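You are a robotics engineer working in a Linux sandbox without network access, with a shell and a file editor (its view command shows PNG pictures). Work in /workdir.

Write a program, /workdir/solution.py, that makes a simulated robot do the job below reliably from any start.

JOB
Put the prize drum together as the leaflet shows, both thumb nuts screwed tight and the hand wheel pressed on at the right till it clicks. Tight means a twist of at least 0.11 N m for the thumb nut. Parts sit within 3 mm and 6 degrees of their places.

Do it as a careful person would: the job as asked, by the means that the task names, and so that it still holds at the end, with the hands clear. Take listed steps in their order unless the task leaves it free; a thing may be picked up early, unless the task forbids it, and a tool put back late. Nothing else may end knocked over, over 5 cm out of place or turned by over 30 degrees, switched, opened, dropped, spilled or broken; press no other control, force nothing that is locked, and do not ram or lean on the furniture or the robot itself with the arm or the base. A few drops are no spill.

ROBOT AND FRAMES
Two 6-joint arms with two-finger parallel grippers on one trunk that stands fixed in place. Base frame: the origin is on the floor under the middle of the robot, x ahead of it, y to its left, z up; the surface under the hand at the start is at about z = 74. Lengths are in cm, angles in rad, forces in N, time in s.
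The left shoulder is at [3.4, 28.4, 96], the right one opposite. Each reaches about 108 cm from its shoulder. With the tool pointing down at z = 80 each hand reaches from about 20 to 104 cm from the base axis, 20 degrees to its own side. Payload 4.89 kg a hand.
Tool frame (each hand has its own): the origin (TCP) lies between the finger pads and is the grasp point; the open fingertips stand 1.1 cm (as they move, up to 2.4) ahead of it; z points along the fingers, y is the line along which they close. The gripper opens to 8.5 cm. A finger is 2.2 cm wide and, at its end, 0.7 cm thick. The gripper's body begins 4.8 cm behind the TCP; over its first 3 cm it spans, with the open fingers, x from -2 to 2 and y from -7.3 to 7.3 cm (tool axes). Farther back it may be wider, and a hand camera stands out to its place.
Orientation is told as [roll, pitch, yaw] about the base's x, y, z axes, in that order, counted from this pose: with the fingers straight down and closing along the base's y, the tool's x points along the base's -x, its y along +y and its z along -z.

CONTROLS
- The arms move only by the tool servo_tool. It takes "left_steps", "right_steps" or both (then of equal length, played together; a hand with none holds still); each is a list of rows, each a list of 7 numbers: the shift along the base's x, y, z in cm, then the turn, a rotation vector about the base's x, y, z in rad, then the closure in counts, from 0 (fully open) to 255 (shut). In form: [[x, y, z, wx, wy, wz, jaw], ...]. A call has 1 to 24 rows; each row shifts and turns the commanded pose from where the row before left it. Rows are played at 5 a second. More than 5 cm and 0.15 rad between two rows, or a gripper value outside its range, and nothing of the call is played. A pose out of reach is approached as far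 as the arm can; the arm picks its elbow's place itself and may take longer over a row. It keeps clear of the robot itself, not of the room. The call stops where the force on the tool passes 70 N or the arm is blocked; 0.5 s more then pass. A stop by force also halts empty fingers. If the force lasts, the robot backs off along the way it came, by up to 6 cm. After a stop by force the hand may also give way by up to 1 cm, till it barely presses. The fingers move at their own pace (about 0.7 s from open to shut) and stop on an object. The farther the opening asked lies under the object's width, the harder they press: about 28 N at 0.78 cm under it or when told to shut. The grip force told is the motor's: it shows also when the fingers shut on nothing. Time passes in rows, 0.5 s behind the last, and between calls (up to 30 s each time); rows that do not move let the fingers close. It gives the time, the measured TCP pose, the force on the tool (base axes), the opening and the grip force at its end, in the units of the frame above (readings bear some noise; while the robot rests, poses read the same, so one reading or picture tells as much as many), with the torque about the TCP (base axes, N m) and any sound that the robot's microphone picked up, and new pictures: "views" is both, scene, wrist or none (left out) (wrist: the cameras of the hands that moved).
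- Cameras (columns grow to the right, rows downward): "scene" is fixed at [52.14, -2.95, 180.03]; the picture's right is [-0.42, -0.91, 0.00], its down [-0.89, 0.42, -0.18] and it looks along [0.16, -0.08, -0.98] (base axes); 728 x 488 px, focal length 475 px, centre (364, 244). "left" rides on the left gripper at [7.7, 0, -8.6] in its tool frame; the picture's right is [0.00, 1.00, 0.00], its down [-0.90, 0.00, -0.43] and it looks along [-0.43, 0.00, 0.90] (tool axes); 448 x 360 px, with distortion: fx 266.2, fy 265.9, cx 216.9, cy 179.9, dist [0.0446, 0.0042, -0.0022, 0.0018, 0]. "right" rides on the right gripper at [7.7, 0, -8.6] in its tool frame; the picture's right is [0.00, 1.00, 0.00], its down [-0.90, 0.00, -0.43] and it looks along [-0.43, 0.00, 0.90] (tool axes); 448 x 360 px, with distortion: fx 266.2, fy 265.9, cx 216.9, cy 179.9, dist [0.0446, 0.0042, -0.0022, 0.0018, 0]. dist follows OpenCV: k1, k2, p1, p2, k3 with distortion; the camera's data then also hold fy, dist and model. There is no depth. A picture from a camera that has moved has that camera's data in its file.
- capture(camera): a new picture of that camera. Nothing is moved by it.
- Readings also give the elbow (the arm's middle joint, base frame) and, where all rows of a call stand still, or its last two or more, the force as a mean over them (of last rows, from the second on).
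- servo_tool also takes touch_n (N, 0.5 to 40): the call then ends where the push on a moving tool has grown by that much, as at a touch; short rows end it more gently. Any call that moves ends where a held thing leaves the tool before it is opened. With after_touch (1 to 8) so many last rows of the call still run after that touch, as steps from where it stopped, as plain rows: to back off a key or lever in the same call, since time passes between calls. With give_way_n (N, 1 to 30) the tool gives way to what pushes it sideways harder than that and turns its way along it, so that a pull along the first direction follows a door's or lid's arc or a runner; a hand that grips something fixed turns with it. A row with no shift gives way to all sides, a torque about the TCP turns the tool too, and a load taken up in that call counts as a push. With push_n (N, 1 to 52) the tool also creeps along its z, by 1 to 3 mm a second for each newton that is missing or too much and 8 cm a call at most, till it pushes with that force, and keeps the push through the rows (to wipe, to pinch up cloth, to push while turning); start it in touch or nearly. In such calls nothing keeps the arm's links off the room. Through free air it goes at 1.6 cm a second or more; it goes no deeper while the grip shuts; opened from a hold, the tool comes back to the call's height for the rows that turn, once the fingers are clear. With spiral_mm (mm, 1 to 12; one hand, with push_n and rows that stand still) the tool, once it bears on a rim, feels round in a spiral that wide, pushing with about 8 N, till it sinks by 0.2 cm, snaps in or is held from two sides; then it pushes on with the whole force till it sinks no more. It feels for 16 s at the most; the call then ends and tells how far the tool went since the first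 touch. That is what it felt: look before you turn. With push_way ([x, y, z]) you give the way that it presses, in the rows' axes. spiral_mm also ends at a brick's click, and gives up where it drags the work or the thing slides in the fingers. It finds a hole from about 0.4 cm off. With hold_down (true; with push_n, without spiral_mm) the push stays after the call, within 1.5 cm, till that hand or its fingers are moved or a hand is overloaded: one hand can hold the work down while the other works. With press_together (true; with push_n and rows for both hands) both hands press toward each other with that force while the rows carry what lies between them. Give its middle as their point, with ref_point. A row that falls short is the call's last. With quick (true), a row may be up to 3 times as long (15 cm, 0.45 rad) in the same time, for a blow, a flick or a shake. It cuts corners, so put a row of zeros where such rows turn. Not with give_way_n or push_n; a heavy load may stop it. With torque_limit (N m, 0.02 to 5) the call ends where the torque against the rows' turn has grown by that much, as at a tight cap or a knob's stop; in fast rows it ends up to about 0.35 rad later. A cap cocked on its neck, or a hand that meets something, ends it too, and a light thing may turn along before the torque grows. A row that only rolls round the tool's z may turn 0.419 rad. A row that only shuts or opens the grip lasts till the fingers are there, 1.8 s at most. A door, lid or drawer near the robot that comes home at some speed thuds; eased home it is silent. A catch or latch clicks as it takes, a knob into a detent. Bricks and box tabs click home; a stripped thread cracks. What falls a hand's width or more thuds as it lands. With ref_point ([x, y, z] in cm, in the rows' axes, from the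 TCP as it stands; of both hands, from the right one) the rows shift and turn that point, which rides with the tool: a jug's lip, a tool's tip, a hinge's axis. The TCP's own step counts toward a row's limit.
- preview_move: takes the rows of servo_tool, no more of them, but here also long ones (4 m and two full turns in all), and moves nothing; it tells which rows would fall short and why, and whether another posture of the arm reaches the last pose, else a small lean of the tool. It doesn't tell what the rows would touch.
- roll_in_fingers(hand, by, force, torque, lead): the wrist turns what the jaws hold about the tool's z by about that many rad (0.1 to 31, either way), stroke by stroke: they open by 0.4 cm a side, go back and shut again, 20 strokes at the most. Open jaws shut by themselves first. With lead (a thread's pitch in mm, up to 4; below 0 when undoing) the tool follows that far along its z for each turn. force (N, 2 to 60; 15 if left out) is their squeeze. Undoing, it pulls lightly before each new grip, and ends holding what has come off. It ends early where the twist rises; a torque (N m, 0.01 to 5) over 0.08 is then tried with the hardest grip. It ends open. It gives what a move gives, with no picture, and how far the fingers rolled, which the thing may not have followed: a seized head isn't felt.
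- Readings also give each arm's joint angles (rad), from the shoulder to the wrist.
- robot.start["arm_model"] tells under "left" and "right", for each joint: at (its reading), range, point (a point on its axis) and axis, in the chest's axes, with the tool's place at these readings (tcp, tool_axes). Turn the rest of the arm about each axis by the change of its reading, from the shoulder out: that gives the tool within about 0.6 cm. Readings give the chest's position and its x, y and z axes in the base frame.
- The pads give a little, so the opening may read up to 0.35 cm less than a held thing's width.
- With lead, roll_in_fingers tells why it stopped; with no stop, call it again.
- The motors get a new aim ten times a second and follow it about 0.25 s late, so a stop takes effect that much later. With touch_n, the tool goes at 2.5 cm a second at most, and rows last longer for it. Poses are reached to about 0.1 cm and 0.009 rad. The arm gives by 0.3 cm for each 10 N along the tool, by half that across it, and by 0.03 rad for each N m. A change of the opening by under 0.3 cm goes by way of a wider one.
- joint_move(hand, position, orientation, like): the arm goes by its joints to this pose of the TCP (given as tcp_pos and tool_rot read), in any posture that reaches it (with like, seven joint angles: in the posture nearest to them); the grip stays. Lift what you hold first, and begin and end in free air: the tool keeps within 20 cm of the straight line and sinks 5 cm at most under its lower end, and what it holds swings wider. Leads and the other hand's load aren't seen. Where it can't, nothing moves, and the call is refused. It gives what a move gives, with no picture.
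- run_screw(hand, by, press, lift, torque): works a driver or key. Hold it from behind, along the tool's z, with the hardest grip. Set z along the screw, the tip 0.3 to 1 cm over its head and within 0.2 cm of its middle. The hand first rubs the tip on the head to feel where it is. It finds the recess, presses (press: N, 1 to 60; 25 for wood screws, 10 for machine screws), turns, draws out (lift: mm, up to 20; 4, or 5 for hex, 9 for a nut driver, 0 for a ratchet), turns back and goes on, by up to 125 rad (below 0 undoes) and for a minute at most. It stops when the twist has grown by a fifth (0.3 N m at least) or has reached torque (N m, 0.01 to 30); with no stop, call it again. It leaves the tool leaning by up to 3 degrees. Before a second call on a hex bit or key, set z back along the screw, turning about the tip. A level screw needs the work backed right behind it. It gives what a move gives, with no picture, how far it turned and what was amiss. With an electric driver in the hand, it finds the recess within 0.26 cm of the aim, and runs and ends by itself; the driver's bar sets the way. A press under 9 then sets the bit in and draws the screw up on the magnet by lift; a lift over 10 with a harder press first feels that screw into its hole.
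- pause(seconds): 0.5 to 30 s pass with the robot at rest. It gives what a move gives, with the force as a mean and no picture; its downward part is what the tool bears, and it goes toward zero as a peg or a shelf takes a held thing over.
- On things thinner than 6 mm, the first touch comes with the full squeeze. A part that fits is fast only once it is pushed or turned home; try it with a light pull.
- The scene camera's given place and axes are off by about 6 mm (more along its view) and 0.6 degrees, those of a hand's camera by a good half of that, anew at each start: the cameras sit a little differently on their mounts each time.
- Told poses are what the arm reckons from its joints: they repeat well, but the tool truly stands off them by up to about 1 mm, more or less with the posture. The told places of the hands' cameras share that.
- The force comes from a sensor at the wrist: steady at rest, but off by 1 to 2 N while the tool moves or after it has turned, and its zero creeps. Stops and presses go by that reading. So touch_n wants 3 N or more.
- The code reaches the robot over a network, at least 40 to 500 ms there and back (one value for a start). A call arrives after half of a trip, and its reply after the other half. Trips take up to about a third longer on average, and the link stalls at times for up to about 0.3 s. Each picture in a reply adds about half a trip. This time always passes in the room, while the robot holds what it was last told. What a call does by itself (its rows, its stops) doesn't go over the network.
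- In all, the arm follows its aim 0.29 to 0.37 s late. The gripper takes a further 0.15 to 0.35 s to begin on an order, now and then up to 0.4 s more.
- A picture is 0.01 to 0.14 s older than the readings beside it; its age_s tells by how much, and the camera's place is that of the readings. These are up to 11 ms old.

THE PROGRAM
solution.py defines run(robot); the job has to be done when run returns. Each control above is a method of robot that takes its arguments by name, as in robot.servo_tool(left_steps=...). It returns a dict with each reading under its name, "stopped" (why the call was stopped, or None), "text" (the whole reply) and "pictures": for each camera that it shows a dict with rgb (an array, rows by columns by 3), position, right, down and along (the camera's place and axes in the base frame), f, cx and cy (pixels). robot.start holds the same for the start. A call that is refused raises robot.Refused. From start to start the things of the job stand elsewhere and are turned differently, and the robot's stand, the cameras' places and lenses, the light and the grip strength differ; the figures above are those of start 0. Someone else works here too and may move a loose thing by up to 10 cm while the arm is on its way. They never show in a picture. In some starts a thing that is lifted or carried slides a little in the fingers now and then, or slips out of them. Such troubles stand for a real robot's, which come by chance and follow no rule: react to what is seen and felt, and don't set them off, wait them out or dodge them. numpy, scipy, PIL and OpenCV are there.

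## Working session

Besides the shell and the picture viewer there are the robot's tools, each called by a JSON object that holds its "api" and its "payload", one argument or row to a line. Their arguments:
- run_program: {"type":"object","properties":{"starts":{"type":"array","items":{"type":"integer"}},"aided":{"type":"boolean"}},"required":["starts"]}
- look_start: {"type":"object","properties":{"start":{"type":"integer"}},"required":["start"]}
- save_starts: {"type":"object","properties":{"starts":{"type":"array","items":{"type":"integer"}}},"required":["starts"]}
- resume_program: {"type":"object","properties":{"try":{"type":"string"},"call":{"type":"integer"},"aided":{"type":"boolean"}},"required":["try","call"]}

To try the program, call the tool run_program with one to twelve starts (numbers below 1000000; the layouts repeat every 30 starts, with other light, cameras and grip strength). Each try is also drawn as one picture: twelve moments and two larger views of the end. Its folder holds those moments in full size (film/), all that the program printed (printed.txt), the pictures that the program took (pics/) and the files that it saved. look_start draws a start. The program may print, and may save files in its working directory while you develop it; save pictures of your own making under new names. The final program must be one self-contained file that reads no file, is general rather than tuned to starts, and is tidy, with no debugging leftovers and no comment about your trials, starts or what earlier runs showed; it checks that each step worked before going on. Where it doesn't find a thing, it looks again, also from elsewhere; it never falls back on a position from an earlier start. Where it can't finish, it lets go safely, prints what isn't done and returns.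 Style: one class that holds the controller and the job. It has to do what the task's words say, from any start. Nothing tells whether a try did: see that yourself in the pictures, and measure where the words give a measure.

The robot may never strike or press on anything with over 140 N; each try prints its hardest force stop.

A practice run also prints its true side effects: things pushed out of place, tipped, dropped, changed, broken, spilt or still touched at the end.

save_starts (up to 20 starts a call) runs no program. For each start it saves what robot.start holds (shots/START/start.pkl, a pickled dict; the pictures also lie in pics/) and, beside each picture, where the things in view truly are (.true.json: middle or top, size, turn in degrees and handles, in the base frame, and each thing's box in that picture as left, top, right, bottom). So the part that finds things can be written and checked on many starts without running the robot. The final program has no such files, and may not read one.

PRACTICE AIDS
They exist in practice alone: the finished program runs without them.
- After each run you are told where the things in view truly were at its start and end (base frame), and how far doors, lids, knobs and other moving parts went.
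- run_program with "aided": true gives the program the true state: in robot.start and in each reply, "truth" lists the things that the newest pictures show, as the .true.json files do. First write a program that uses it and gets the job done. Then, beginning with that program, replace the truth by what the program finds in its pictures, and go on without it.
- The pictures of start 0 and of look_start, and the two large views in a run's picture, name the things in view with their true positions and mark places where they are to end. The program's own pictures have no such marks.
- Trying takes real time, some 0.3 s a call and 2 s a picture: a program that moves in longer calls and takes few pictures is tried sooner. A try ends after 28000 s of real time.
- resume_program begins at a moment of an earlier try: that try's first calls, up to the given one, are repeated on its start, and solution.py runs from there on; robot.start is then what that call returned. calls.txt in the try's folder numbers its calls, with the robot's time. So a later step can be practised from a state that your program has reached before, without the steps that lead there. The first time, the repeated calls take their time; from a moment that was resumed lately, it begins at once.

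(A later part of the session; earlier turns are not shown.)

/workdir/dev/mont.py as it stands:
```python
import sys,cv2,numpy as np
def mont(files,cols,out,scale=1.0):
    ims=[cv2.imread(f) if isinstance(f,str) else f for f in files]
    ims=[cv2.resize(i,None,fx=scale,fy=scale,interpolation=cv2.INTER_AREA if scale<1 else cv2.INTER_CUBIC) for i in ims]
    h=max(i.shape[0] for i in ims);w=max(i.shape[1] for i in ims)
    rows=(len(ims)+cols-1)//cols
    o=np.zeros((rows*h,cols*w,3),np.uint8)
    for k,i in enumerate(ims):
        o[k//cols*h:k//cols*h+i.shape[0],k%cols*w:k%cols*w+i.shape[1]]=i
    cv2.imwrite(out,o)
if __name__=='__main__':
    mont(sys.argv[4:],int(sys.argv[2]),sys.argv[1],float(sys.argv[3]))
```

{"api": "run_program", "payload": {
  "starts": [2],
  "aided": true
}}

```text
start 2: the program ran to its end; ended at 105 s after 68 calls; force stops 0; side effects: none; picture: runs/003_start2/film.png
truly, at the start (base frame, cm): drum base middle [63.8, -16.8, 75.4], turned 93.0 degrees; drum post middle [64.7, 12.6, 80.9], turned 2.0 degrees; drum post middle [73.7, 12.9, 80.9], turned 2.0 degrees; prize drum middle [69.5, -47.4, 79.6], turned 139.0 degrees; catch dish middle [46.8, 1.0, 75.1], turned -11.0 degrees; thumb nut middle [73.4, 24.2, 75.7], turned -109.0 degrees; thumb nut middle [64.3, 28.0, 75.7], turned -72.0 degrees; hand wheel middle [50.9, -43.5, 75.4], turned 146.0 degrees; drum post tray middle [67.0, 18.2, 75.2], turned -88.0 degrees; drum wheel tray middle [65.3, -45.7, 74.7], turned -105.0 degrees; prize drum leaflet middle [98.9, -15.4, 87.3], turned -89.0 degrees
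truly, at the end (base frame, cm): drum base middle [63.8, -16.8, 75.4], turned 93.0 degrees; drum post middle [64.7, 12.6, 80.9], turned 2.0 degrees; drum post middle [73.7, 12.9, 80.9], turned 2.0 degrees; prize drum middle [69.5, -47.4, 79.6], turned 139.0 degrees; catch dish middle [46.8, 1.0, 75.1], turned -11.0 degrees; thumb nut middle [73.4, 24.2, 75.7], turned -109.0 degrees; thumb nut middle [64.3, 28.0, 75.7], turned -72.0 degrees; hand wheel middle [50.9, -43.5, 75.4], turned 146.0 degrees; drum wheel tray middle [65.3, -45.7, 74.7], turned -105.0 degrees; drum post tray middle [67.0, 18.2, 75.2], turned -88.0 degrees
axes: [[1.0, 0.0, 0.0], [0.0, 1.0, 0.0], [0.0, 0.0, 1.0]]
{'stopped': None, 'text': 'every row is in reach', 'every row is in reach': '', 'truth': [{'name': 'drum base', 'centre': [63.8, -16.8, 75.4], 'size': [20.0, 17.0, 2.8], 'yaw': 93.0, 'tilt': 0, 'foot_top_z': [74.0, 76.8]}, {'name': 'drum post', 'centre': [64.7, 12.6, 80.9], 'size': [1.6, 2.2, 12.3], 'yaw': 2.0, 'tilt': 0, 'foot_top_z': [74.8, 87.1]}, {'name': 'drum post', 'centre': [73.7, 12.9, 80.9], 'size': [1.6, 2.2, 12.3], 'yaw': 2.0, 'tilt': 0, 'foot_top_z': [74.8, 87.1]}, {'name': 'prize drum', 'centre': [69.5, -47.4, 79.6], 'size': [9.6, 9.6, 18.6], 'yaw': 139.0, 'tilt': 90, 'foot_top_z': [74.8, 84.4]}, {'name': 'catch dish', 'centre': [46.8, 1.0, 75.1], 'size': [5.4, 5.3, 2.3], 'yaw': -11.0, 'tilt': 0, 'foot_top_z': [74.0, 76.3]}, {'name': 'thumb nut', 'centre': [73.4, 24.2, 75.7], 'size': [2.7, 2.7, 1.9], 'yaw': -109.0, 'tilt': 0, 'foot_top_z': [74.8, 76.7]}, {'name': 'thumb nut', 'centre': [64.3, 28.0, 75.7], 'size': [2.7, 2.7, 1.9], 'yaw': -72.0, 'tilt': 0, 'foot_top_z': [74.8, 76.7]}, {'name': 'hand wheel', 'centre': [50.9, -43.5, 75.4], 'size': [4.2, 4.2, 2.9], 'yaw': 146.0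, 'tilt': 0, 'foot_top_z': [74.0, 76.9]}, {'name': 'drum post tray', 'centre': [67.0, 18.2, 75.2], 'size': [25.0, 26.0, 2.4], 'yaw': -88.0, 'tilt': 0, 'foot_top_z': [74.0, 76.4]}, {'name': 'drum wheel tray', 'centre': [65.3, -45.7, 74.7], 'size': [25.0, 26.0, 1.4], 'yaw': -105.0, 'tilt': 0, 'foot_top_z': [74.0, 75.4]}, {'name': 'prize drum leaflet', 'centre': [98.9, -15.4, 87.3], 'size': [42.0, 19.3, 26.5], 'yaw': -89.0, 'tilt': 0, 'foot_top_z': [74.0, 100.5]}], 'pictures': {}}
dict_keys(['stopped', 'text', 'taken', 'truth', 'pictures']) taken
short right 0.31902081854636327 t: 7.8
left_tcp_pos: [53.85, 27.09, 101.99]
left_tool_rot: [0.0, -0.002, 0.0]
left_contact_force: [-0.1, 0.0, -0.6]
left_ft_torque: [0.0, -0.04, 0.0]
left_gripper_width: 8.53
left_grasp_force: 0.0
left_joint angles: [0.031, 0.024, 0.0, 1.866, 1.892, 1.571, 0.031]
left_elbow: [6.99, 41.29, 138.5]
right_tcp_pos: [94.9, -2.14, 103.5]
right_tool_rot: [0.0, -0.454, 0.002]
right_contact_force: [0.5, -0.5, -0.4]
right_ft_torque: [0.07, -0.03, -0.02]
right_gripper_width: 8.53
right_grasp_force: 0.0
right_joint angles: [0.318, 1.25, 0.0, 0.021, 1.705, 1.707, 0.286]
right_elbow: [44.1, -28.7, 109.41]
right joints allow a turn about the tool's z of: [0.0, 0.0]
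chest position: [0.0, 0.01, 95.99]
chest axes: [[1.0, 0.0, 0.0], [0.0, 1.0, 0.0], [0.0, 0.0, 1.0]]
```

```bash
cd /workdir; ls runs/003_start2 runs/003_start2/pics | head -80; tail -5 runs/003_start2/calls.txt; cd runs/003_start2; python3 ../../dev/mont.py ../../v/a.png 3 1.4 x_leaf*.png;  python3 ../../dev/mont.py ../../v/b.png 3 1.4 x_base*.png x_drum*.png x_wheel*.png;  python3 ../../dev/mont.py ../../v/c.png 3 1.4 x_post*.png x_nut*.png x_dish*.png
```

```text
runs/003_start2:
calls.txt
film
film.png
log.pkl
pics
printed.txt
solution.py
x_base0.png
x_base1.png
x_dish0.png
x_drum0.png
x_drum1.png
x_drum2.png
x_leaf0.png
x_leaf1.png
x_leaf2.png
x_leaf3.png
x_leaf4.png
x_leaf5.png
x_nut0.png
x_nut1.png
x_post0.png
x_post1.png
x_post2.png
x_scene.png
x_wheel0.png
x_wheel1.png

runs/003_start2/pics:
000_left.json
000_left.png
000_right.json
000_right.png
000_scene.json
000_scene.png
003_left.json
003_left.png
008_right.json
008_right.png
011_right.json
011_right.png
015_right.json
015_right.png
019_right.json
019_right.png
023_right.json
023_right.png
026_right.json
026_right.png
031_right.json
031_right.png
035_right.json
035_right.png
040_right.json
040_right.png
044_right.json
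044_right.png
047_right.json
047_right.png
051_right.json
051_right.png
055_right.json
055_right.png
060_left.json
060_left.png
064_left.json
064_left.png
068_left.json
068_left.png
073_left.json
073_left.png
076_left.json
076_left.png
082_left.json
082_left.png
084_scene.json
084_scene.png
64 99.1 s servo_tool
65 100.4 s pause
66 100.7 s capture
67 103.8 s servo_tool
68 104.2 s capture
```

View /workdir/v/a.png

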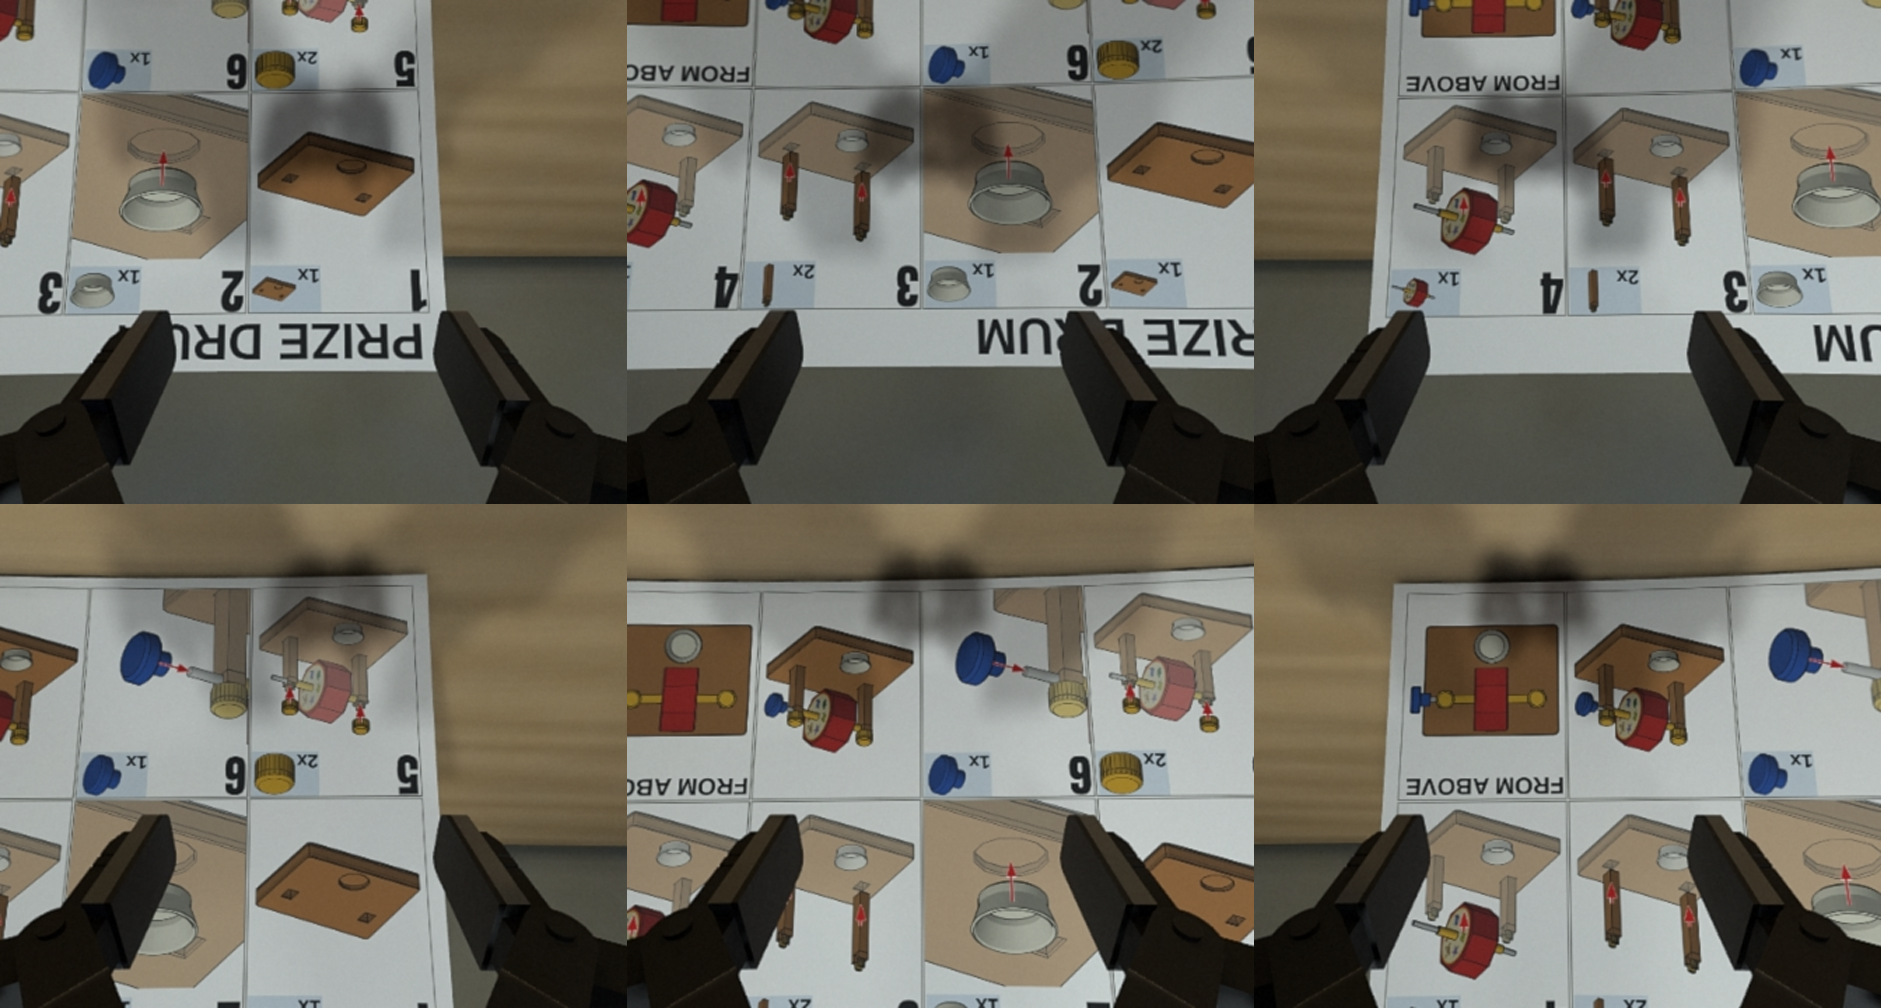

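View /workdir/v/b.png

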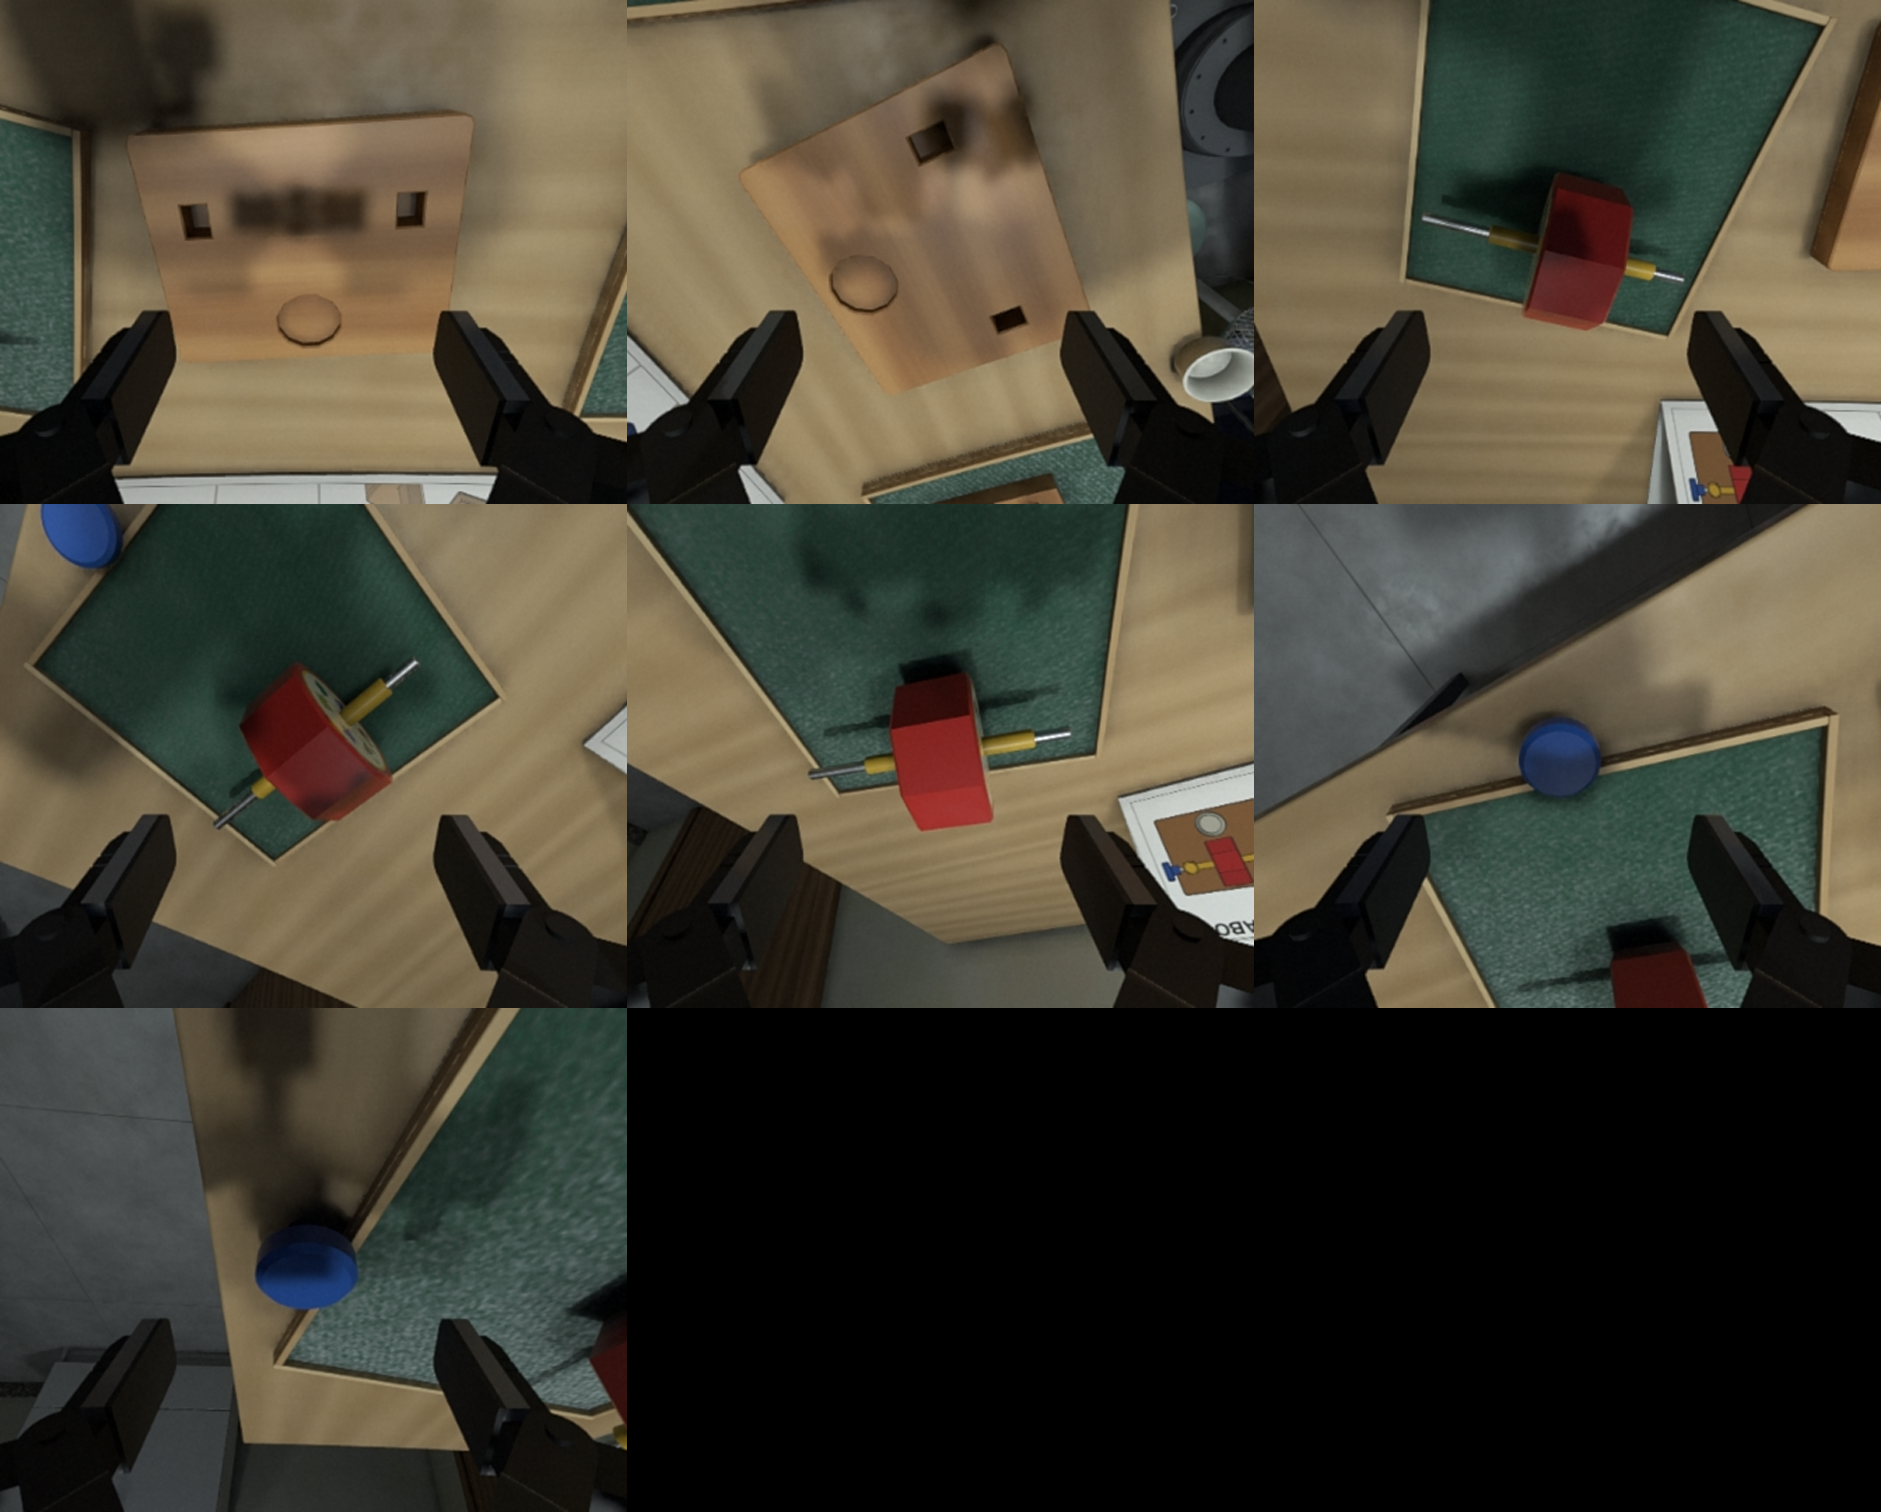

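View /workdir/v/c.png

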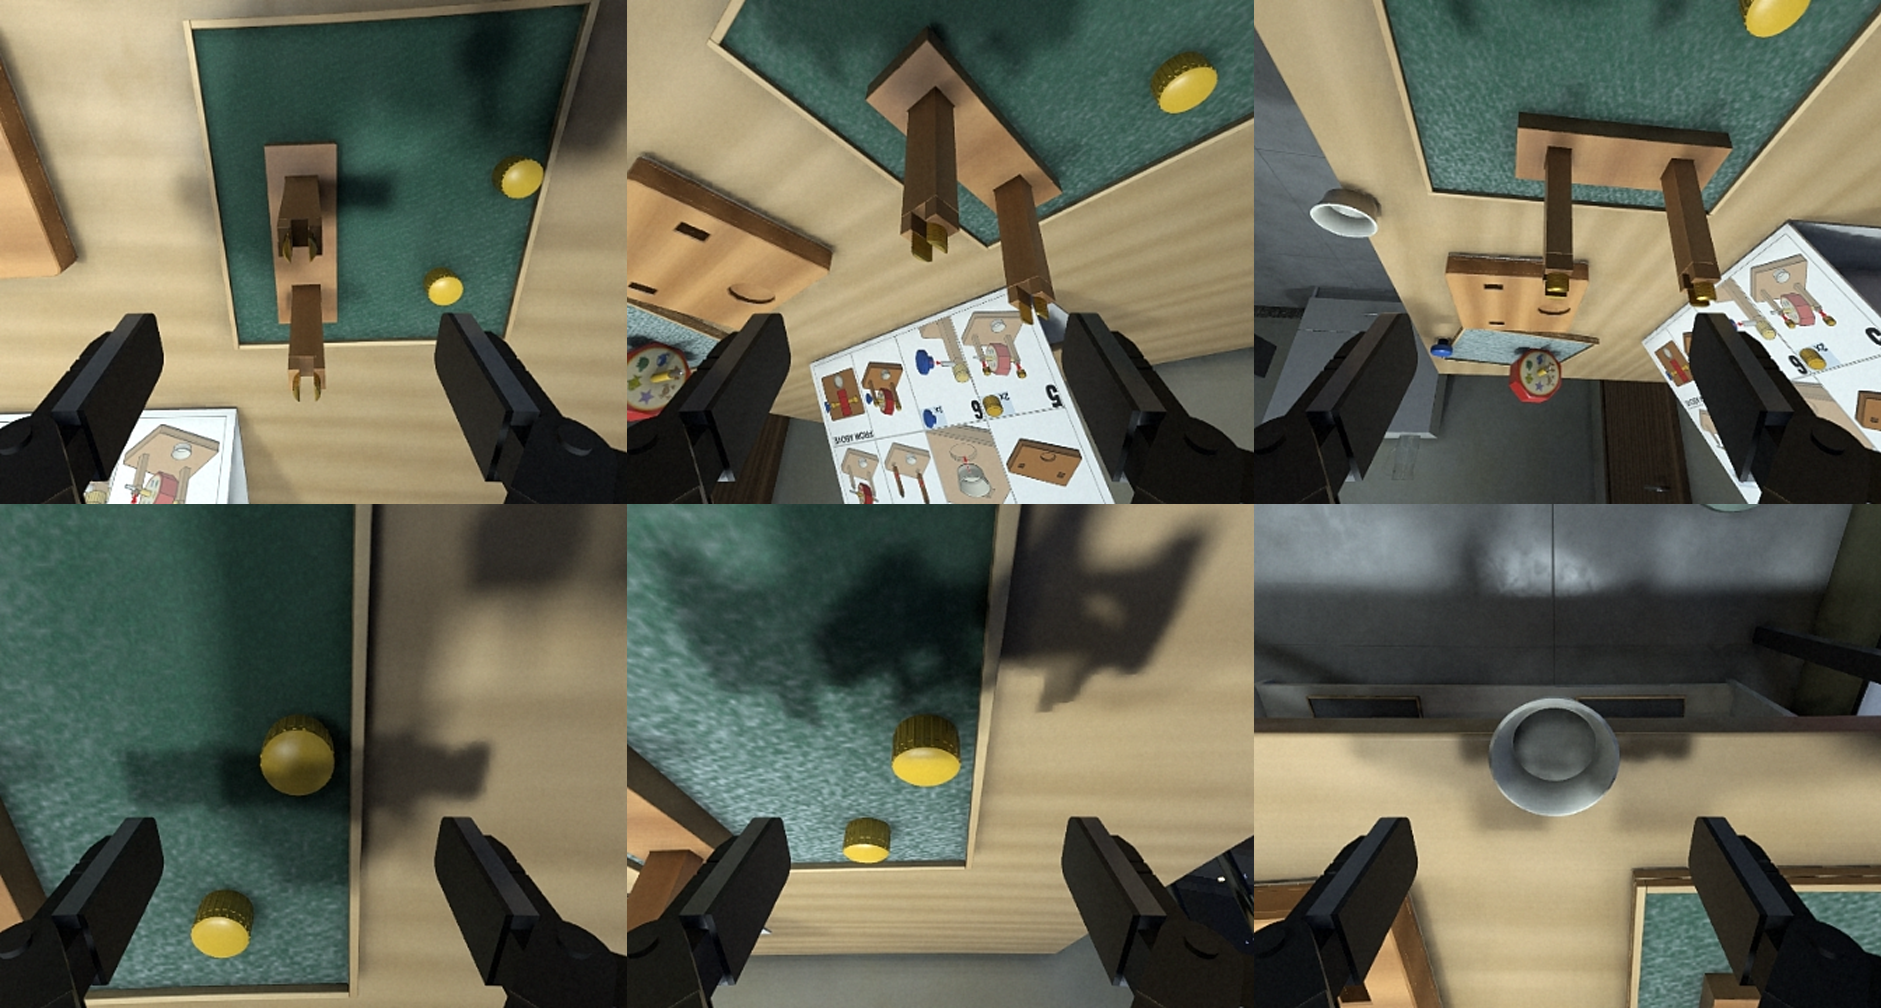

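```bash
cd /workdir/runs/003_start2; python3 -c "
import cv2,sys
sys.path.insert(0,'../../dev')
from mont import mont
def c(f,x0,y0,x1,y1): return cv2.resize(cv2.imread(f)[y0:y1,x0:x1][::-1,::-1],None,fx=4,fy=4,interpolation=cv2.INTER_CUBIC)
mont([c('x_leaf2.png',100,65,345,225),c('x_leaf3.png',60,55,305,215),c('x_leaf5.png',100,55,345,215),c('x_post1.png',170,50,330,240)],2,'../../v/a.png')
"
```

```text
(no output)
```

View /workdir/v/a.png

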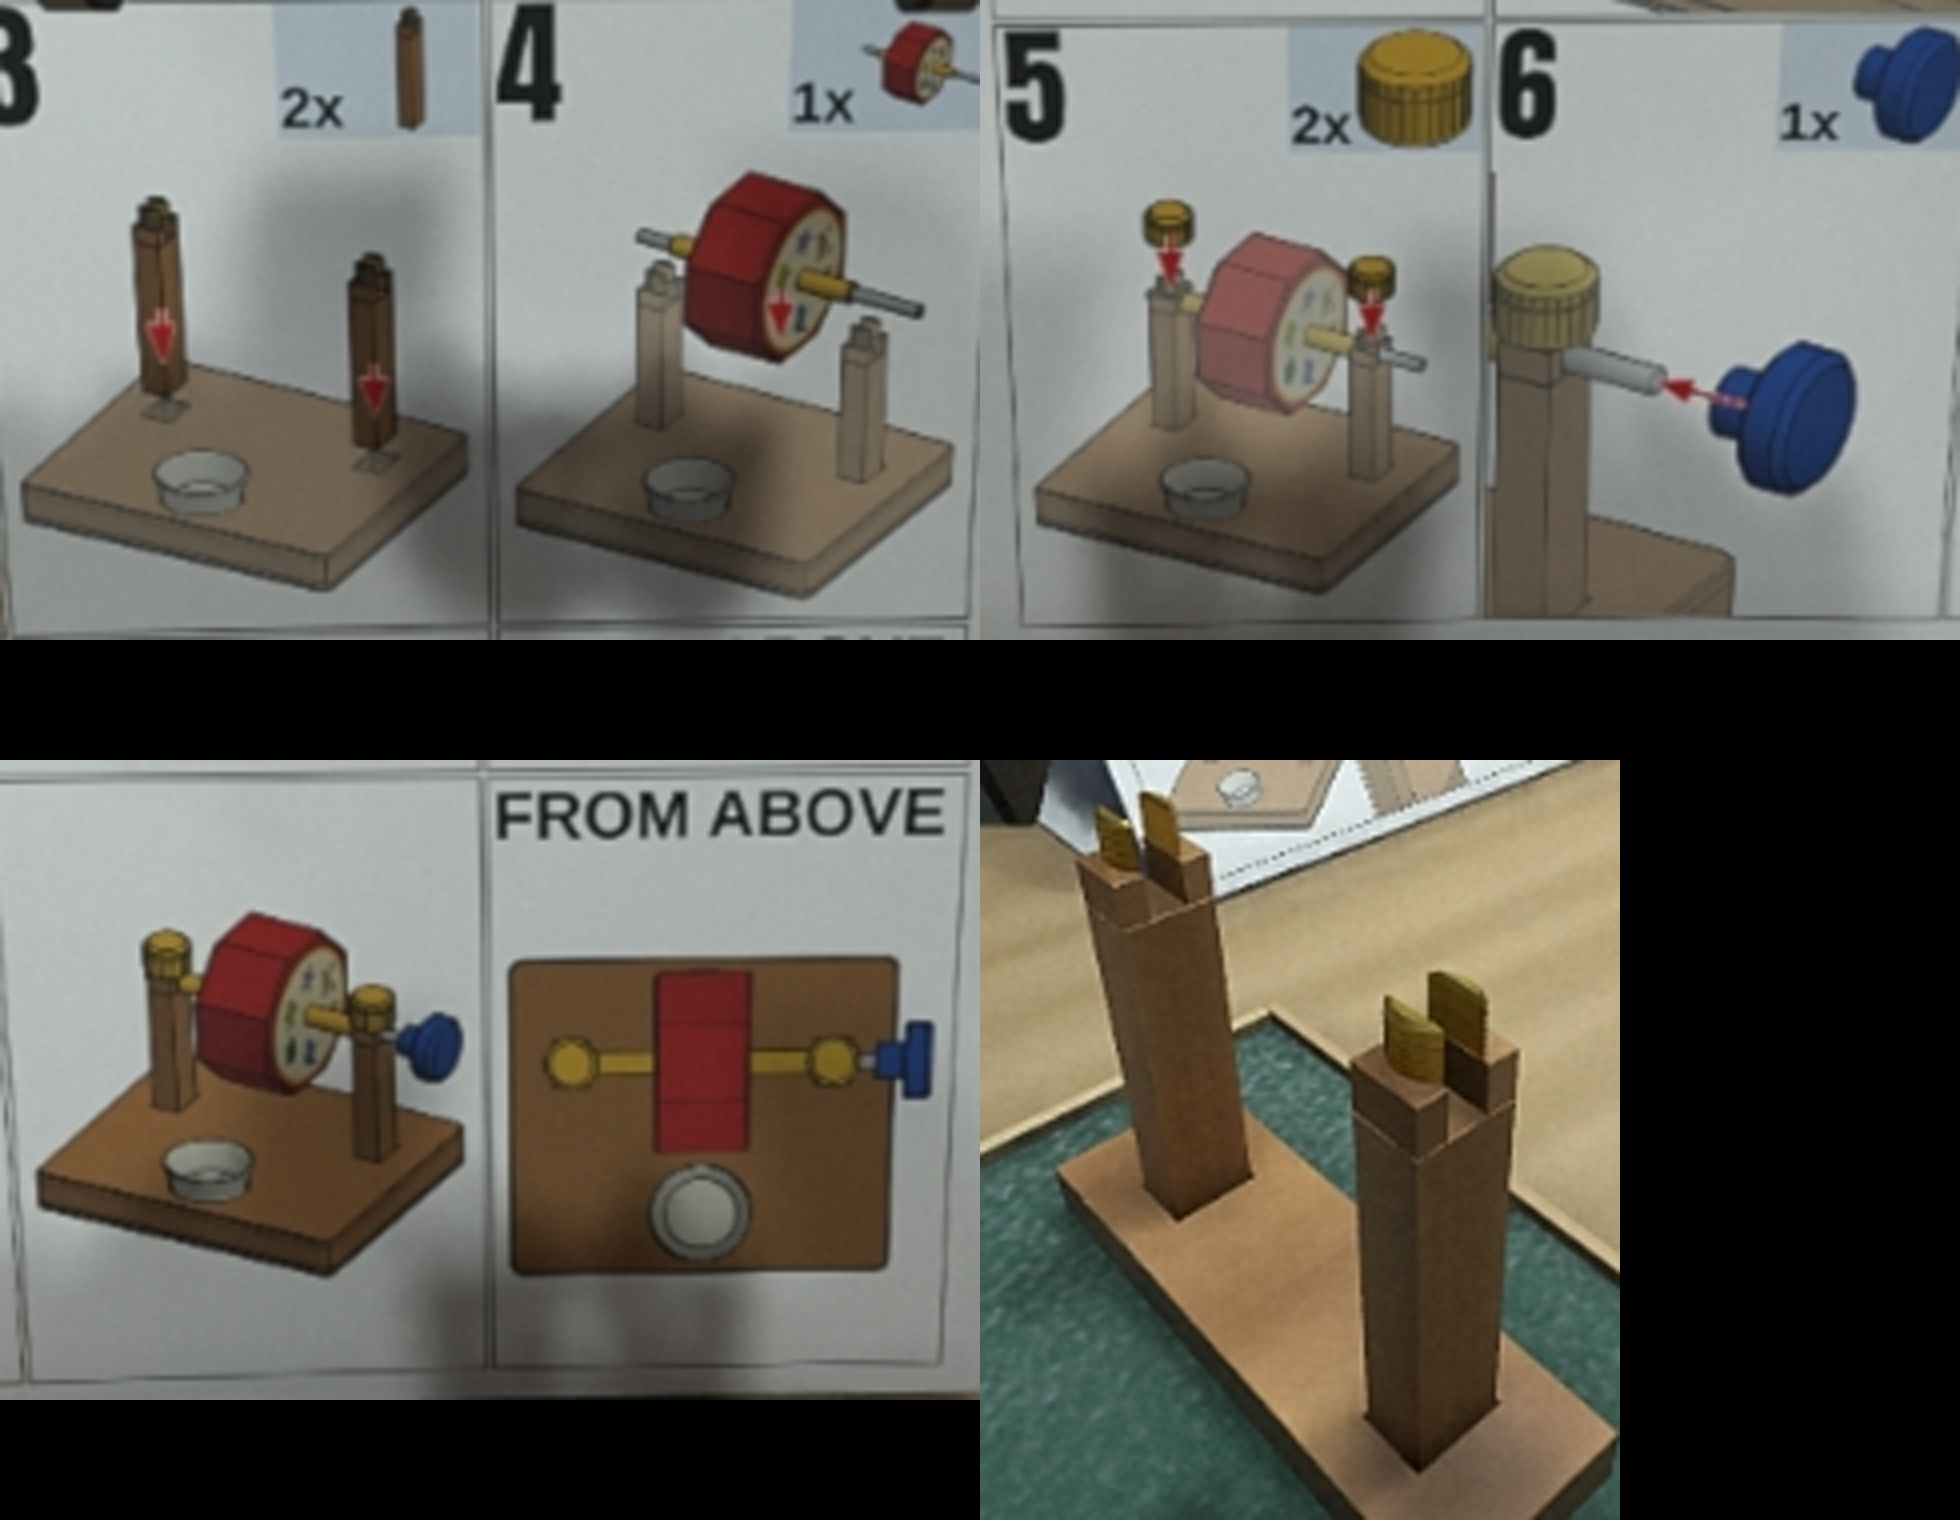

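```bash
cd /workdir; cat > dev/rect.py <<'E'
import numpy as np,cv2,pickle
def proj(pic,P):
    d=P-np.array(pic['position']); z=d@pic['along']; x=d@pic['right']/z; y=d@pic['down']/z
    if 'dist' in pic:
        k1,k2,p1,p2,k3=pic['dist']; r2=x*x+y*y; g=1+k1*r2+k2*r2*r2+k3*r2**3
        x,y=x*g+2*p1*x*y+p2*(r2+2*x*x),y*g+p1*(r2+2*y*y)+2*p2*x*y
    return np.stack([pic['cx']+pic['f']*x,pic['cy']+pic.get('fy',pic['f'])*y],-1)
def rect(pic,c,ex,ey,w,h,s,grid=1):
    X,Y=np.meshgrid((np.arange(int(w*s))+0.5)/s-w/2,h/2-(np.arange(int(h*s))+0.5)/s)
    P=np.array(c)+X[...,None]*np.array(ex)+Y[...,None]*np.array(ey)
    uv=proj(pic,P).astype(np.float32)
    o=cv2.remap(pic['rgb'][:,:,::-1],uv[...,0],uv[...,1],cv2.INTER_CUBIC)
    if grid:
      for i in range(-int(w/2),int(w/2)+1):
        for j in range(-int(h/2),int(h/2)+1):
            cv2.circle(o,(int((i+w/2)*s),int((h/2-j)*s)),2 if (i%5 or j%5) else 4,(255,255,0),-1)
    return o
def ax(deg):
    a=np.radians(deg); return np.array([np.cos(a),np.sin(a),0]),np.array([-np.sin(a),np.cos(a),0])
E
cd dev; python3 -c "
from rect import *
from mont import mont
L={n:(p,r) for n,h,p,r in pickle.load(open('../runs/003_start2/log.pkl','rb'))}
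print(L['base0'][1])
mont([rect(L['base0'][0],[63.8,-16.8,76.8],*ax(93),22,20,44),rect(L['base1'][0],[63.8,-16.8,76.8],*ax(93),22,20,44),
rect(L['drum0'][0],[69.5,-47.4,79.3],*ax(-105),22,12,44),rect(L['drum2'][0],[69.5,-47.4,79.3],*ax(-105),22,12,44)],2,'../v/a.png')
"; cd ..; python3 dev/mont.py v/b.png 5 0.54 shots/{10,11,12,13,14,15,16,17,18,19,20,21,22,23,24,25,26,27,28,29}/pics/000_scene.png
```

```text
{'stopped': None, 'text': 'taken', 'taken': '', 'truth': [{'name': 'drum base', 'centre': [63.8, -16.8, 75.4], 'size': [20.0, 17.0, 2.8], 'yaw': 93.0, 'tilt': 0, 'foot_top_z': [74.0, 76.8]}, {'name': 'drum post', 'centre': [64.7, 12.6, 80.9], 'size': [1.6, 2.2, 12.3], 'yaw': 2.0, 'tilt': 0, 'foot_top_z': [74.8, 87.1]}, {'name': 'drum post', 'centre': [73.7, 12.9, 80.9], 'size': [1.6, 2.2, 12.3], 'yaw': 2.0, 'tilt': 0, 'foot_top_z': [74.8, 87.1]}, {'name': 'prize drum', 'centre': [69.5, -47.4, 79.6], 'size': [9.6, 9.6, 18.6], 'yaw': 139.0, 'tilt': 90, 'foot_top_z': [74.8, 84.4]}, {'name': 'catch dish', 'centre': [46.8, 1.0, 75.1], 'size': [5.4, 5.3, 2.3], 'yaw': -11.0, 'tilt': 0, 'foot_top_z': [74.0, 76.3]}, {'name': 'thumb nut', 'centre': [73.4, 24.2, 75.7], 'size': [2.7, 2.7, 1.9], 'yaw': -109.0, 'tilt': 0, 'foot_top_z': [74.8, 76.7]}, {'name': 'thumb nut', 'centre': [64.3, 28.0, 75.7], 'size': [2.7, 2.7, 1.9], 'yaw': -72.0, 'tilt': 0, 'foot_top_z': [74.8, 76.7]}, {'name': 'hand wheel', 'centre': [50.9, -43.5, 75.4], 'size': [4.2, 4.2, 2.9], 'yaw': 146.0, 'tilt': 0, 'foot_top_z': [74.0, 76.9]}, {'name': 'drum post tray', 'centre': [67.0, 18.2, 75.2], 'size': [25.0, 26.0, 2.4], 'yaw': -88.0, 'tilt': 0, 'foot_top_z': [74.0, 76.4]}, {'name': 'drum wheel tray', 'centre': [65.3, -45.7, 74.7], 'size': [25.0, 26.0, 1.4], 'yaw': -105.0, 'tilt': 0, 'foot_top_z': [74.0, 75.4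]}, {'name': 'prize drum leaflet', 'centre': [98.9, -15.4, 87.3], 'size': [42.0, 19.3, 26.5], 'yaw': -89.0, 'tilt': 0, 'foot_top_z': [74.0, 100.5]}]}
```

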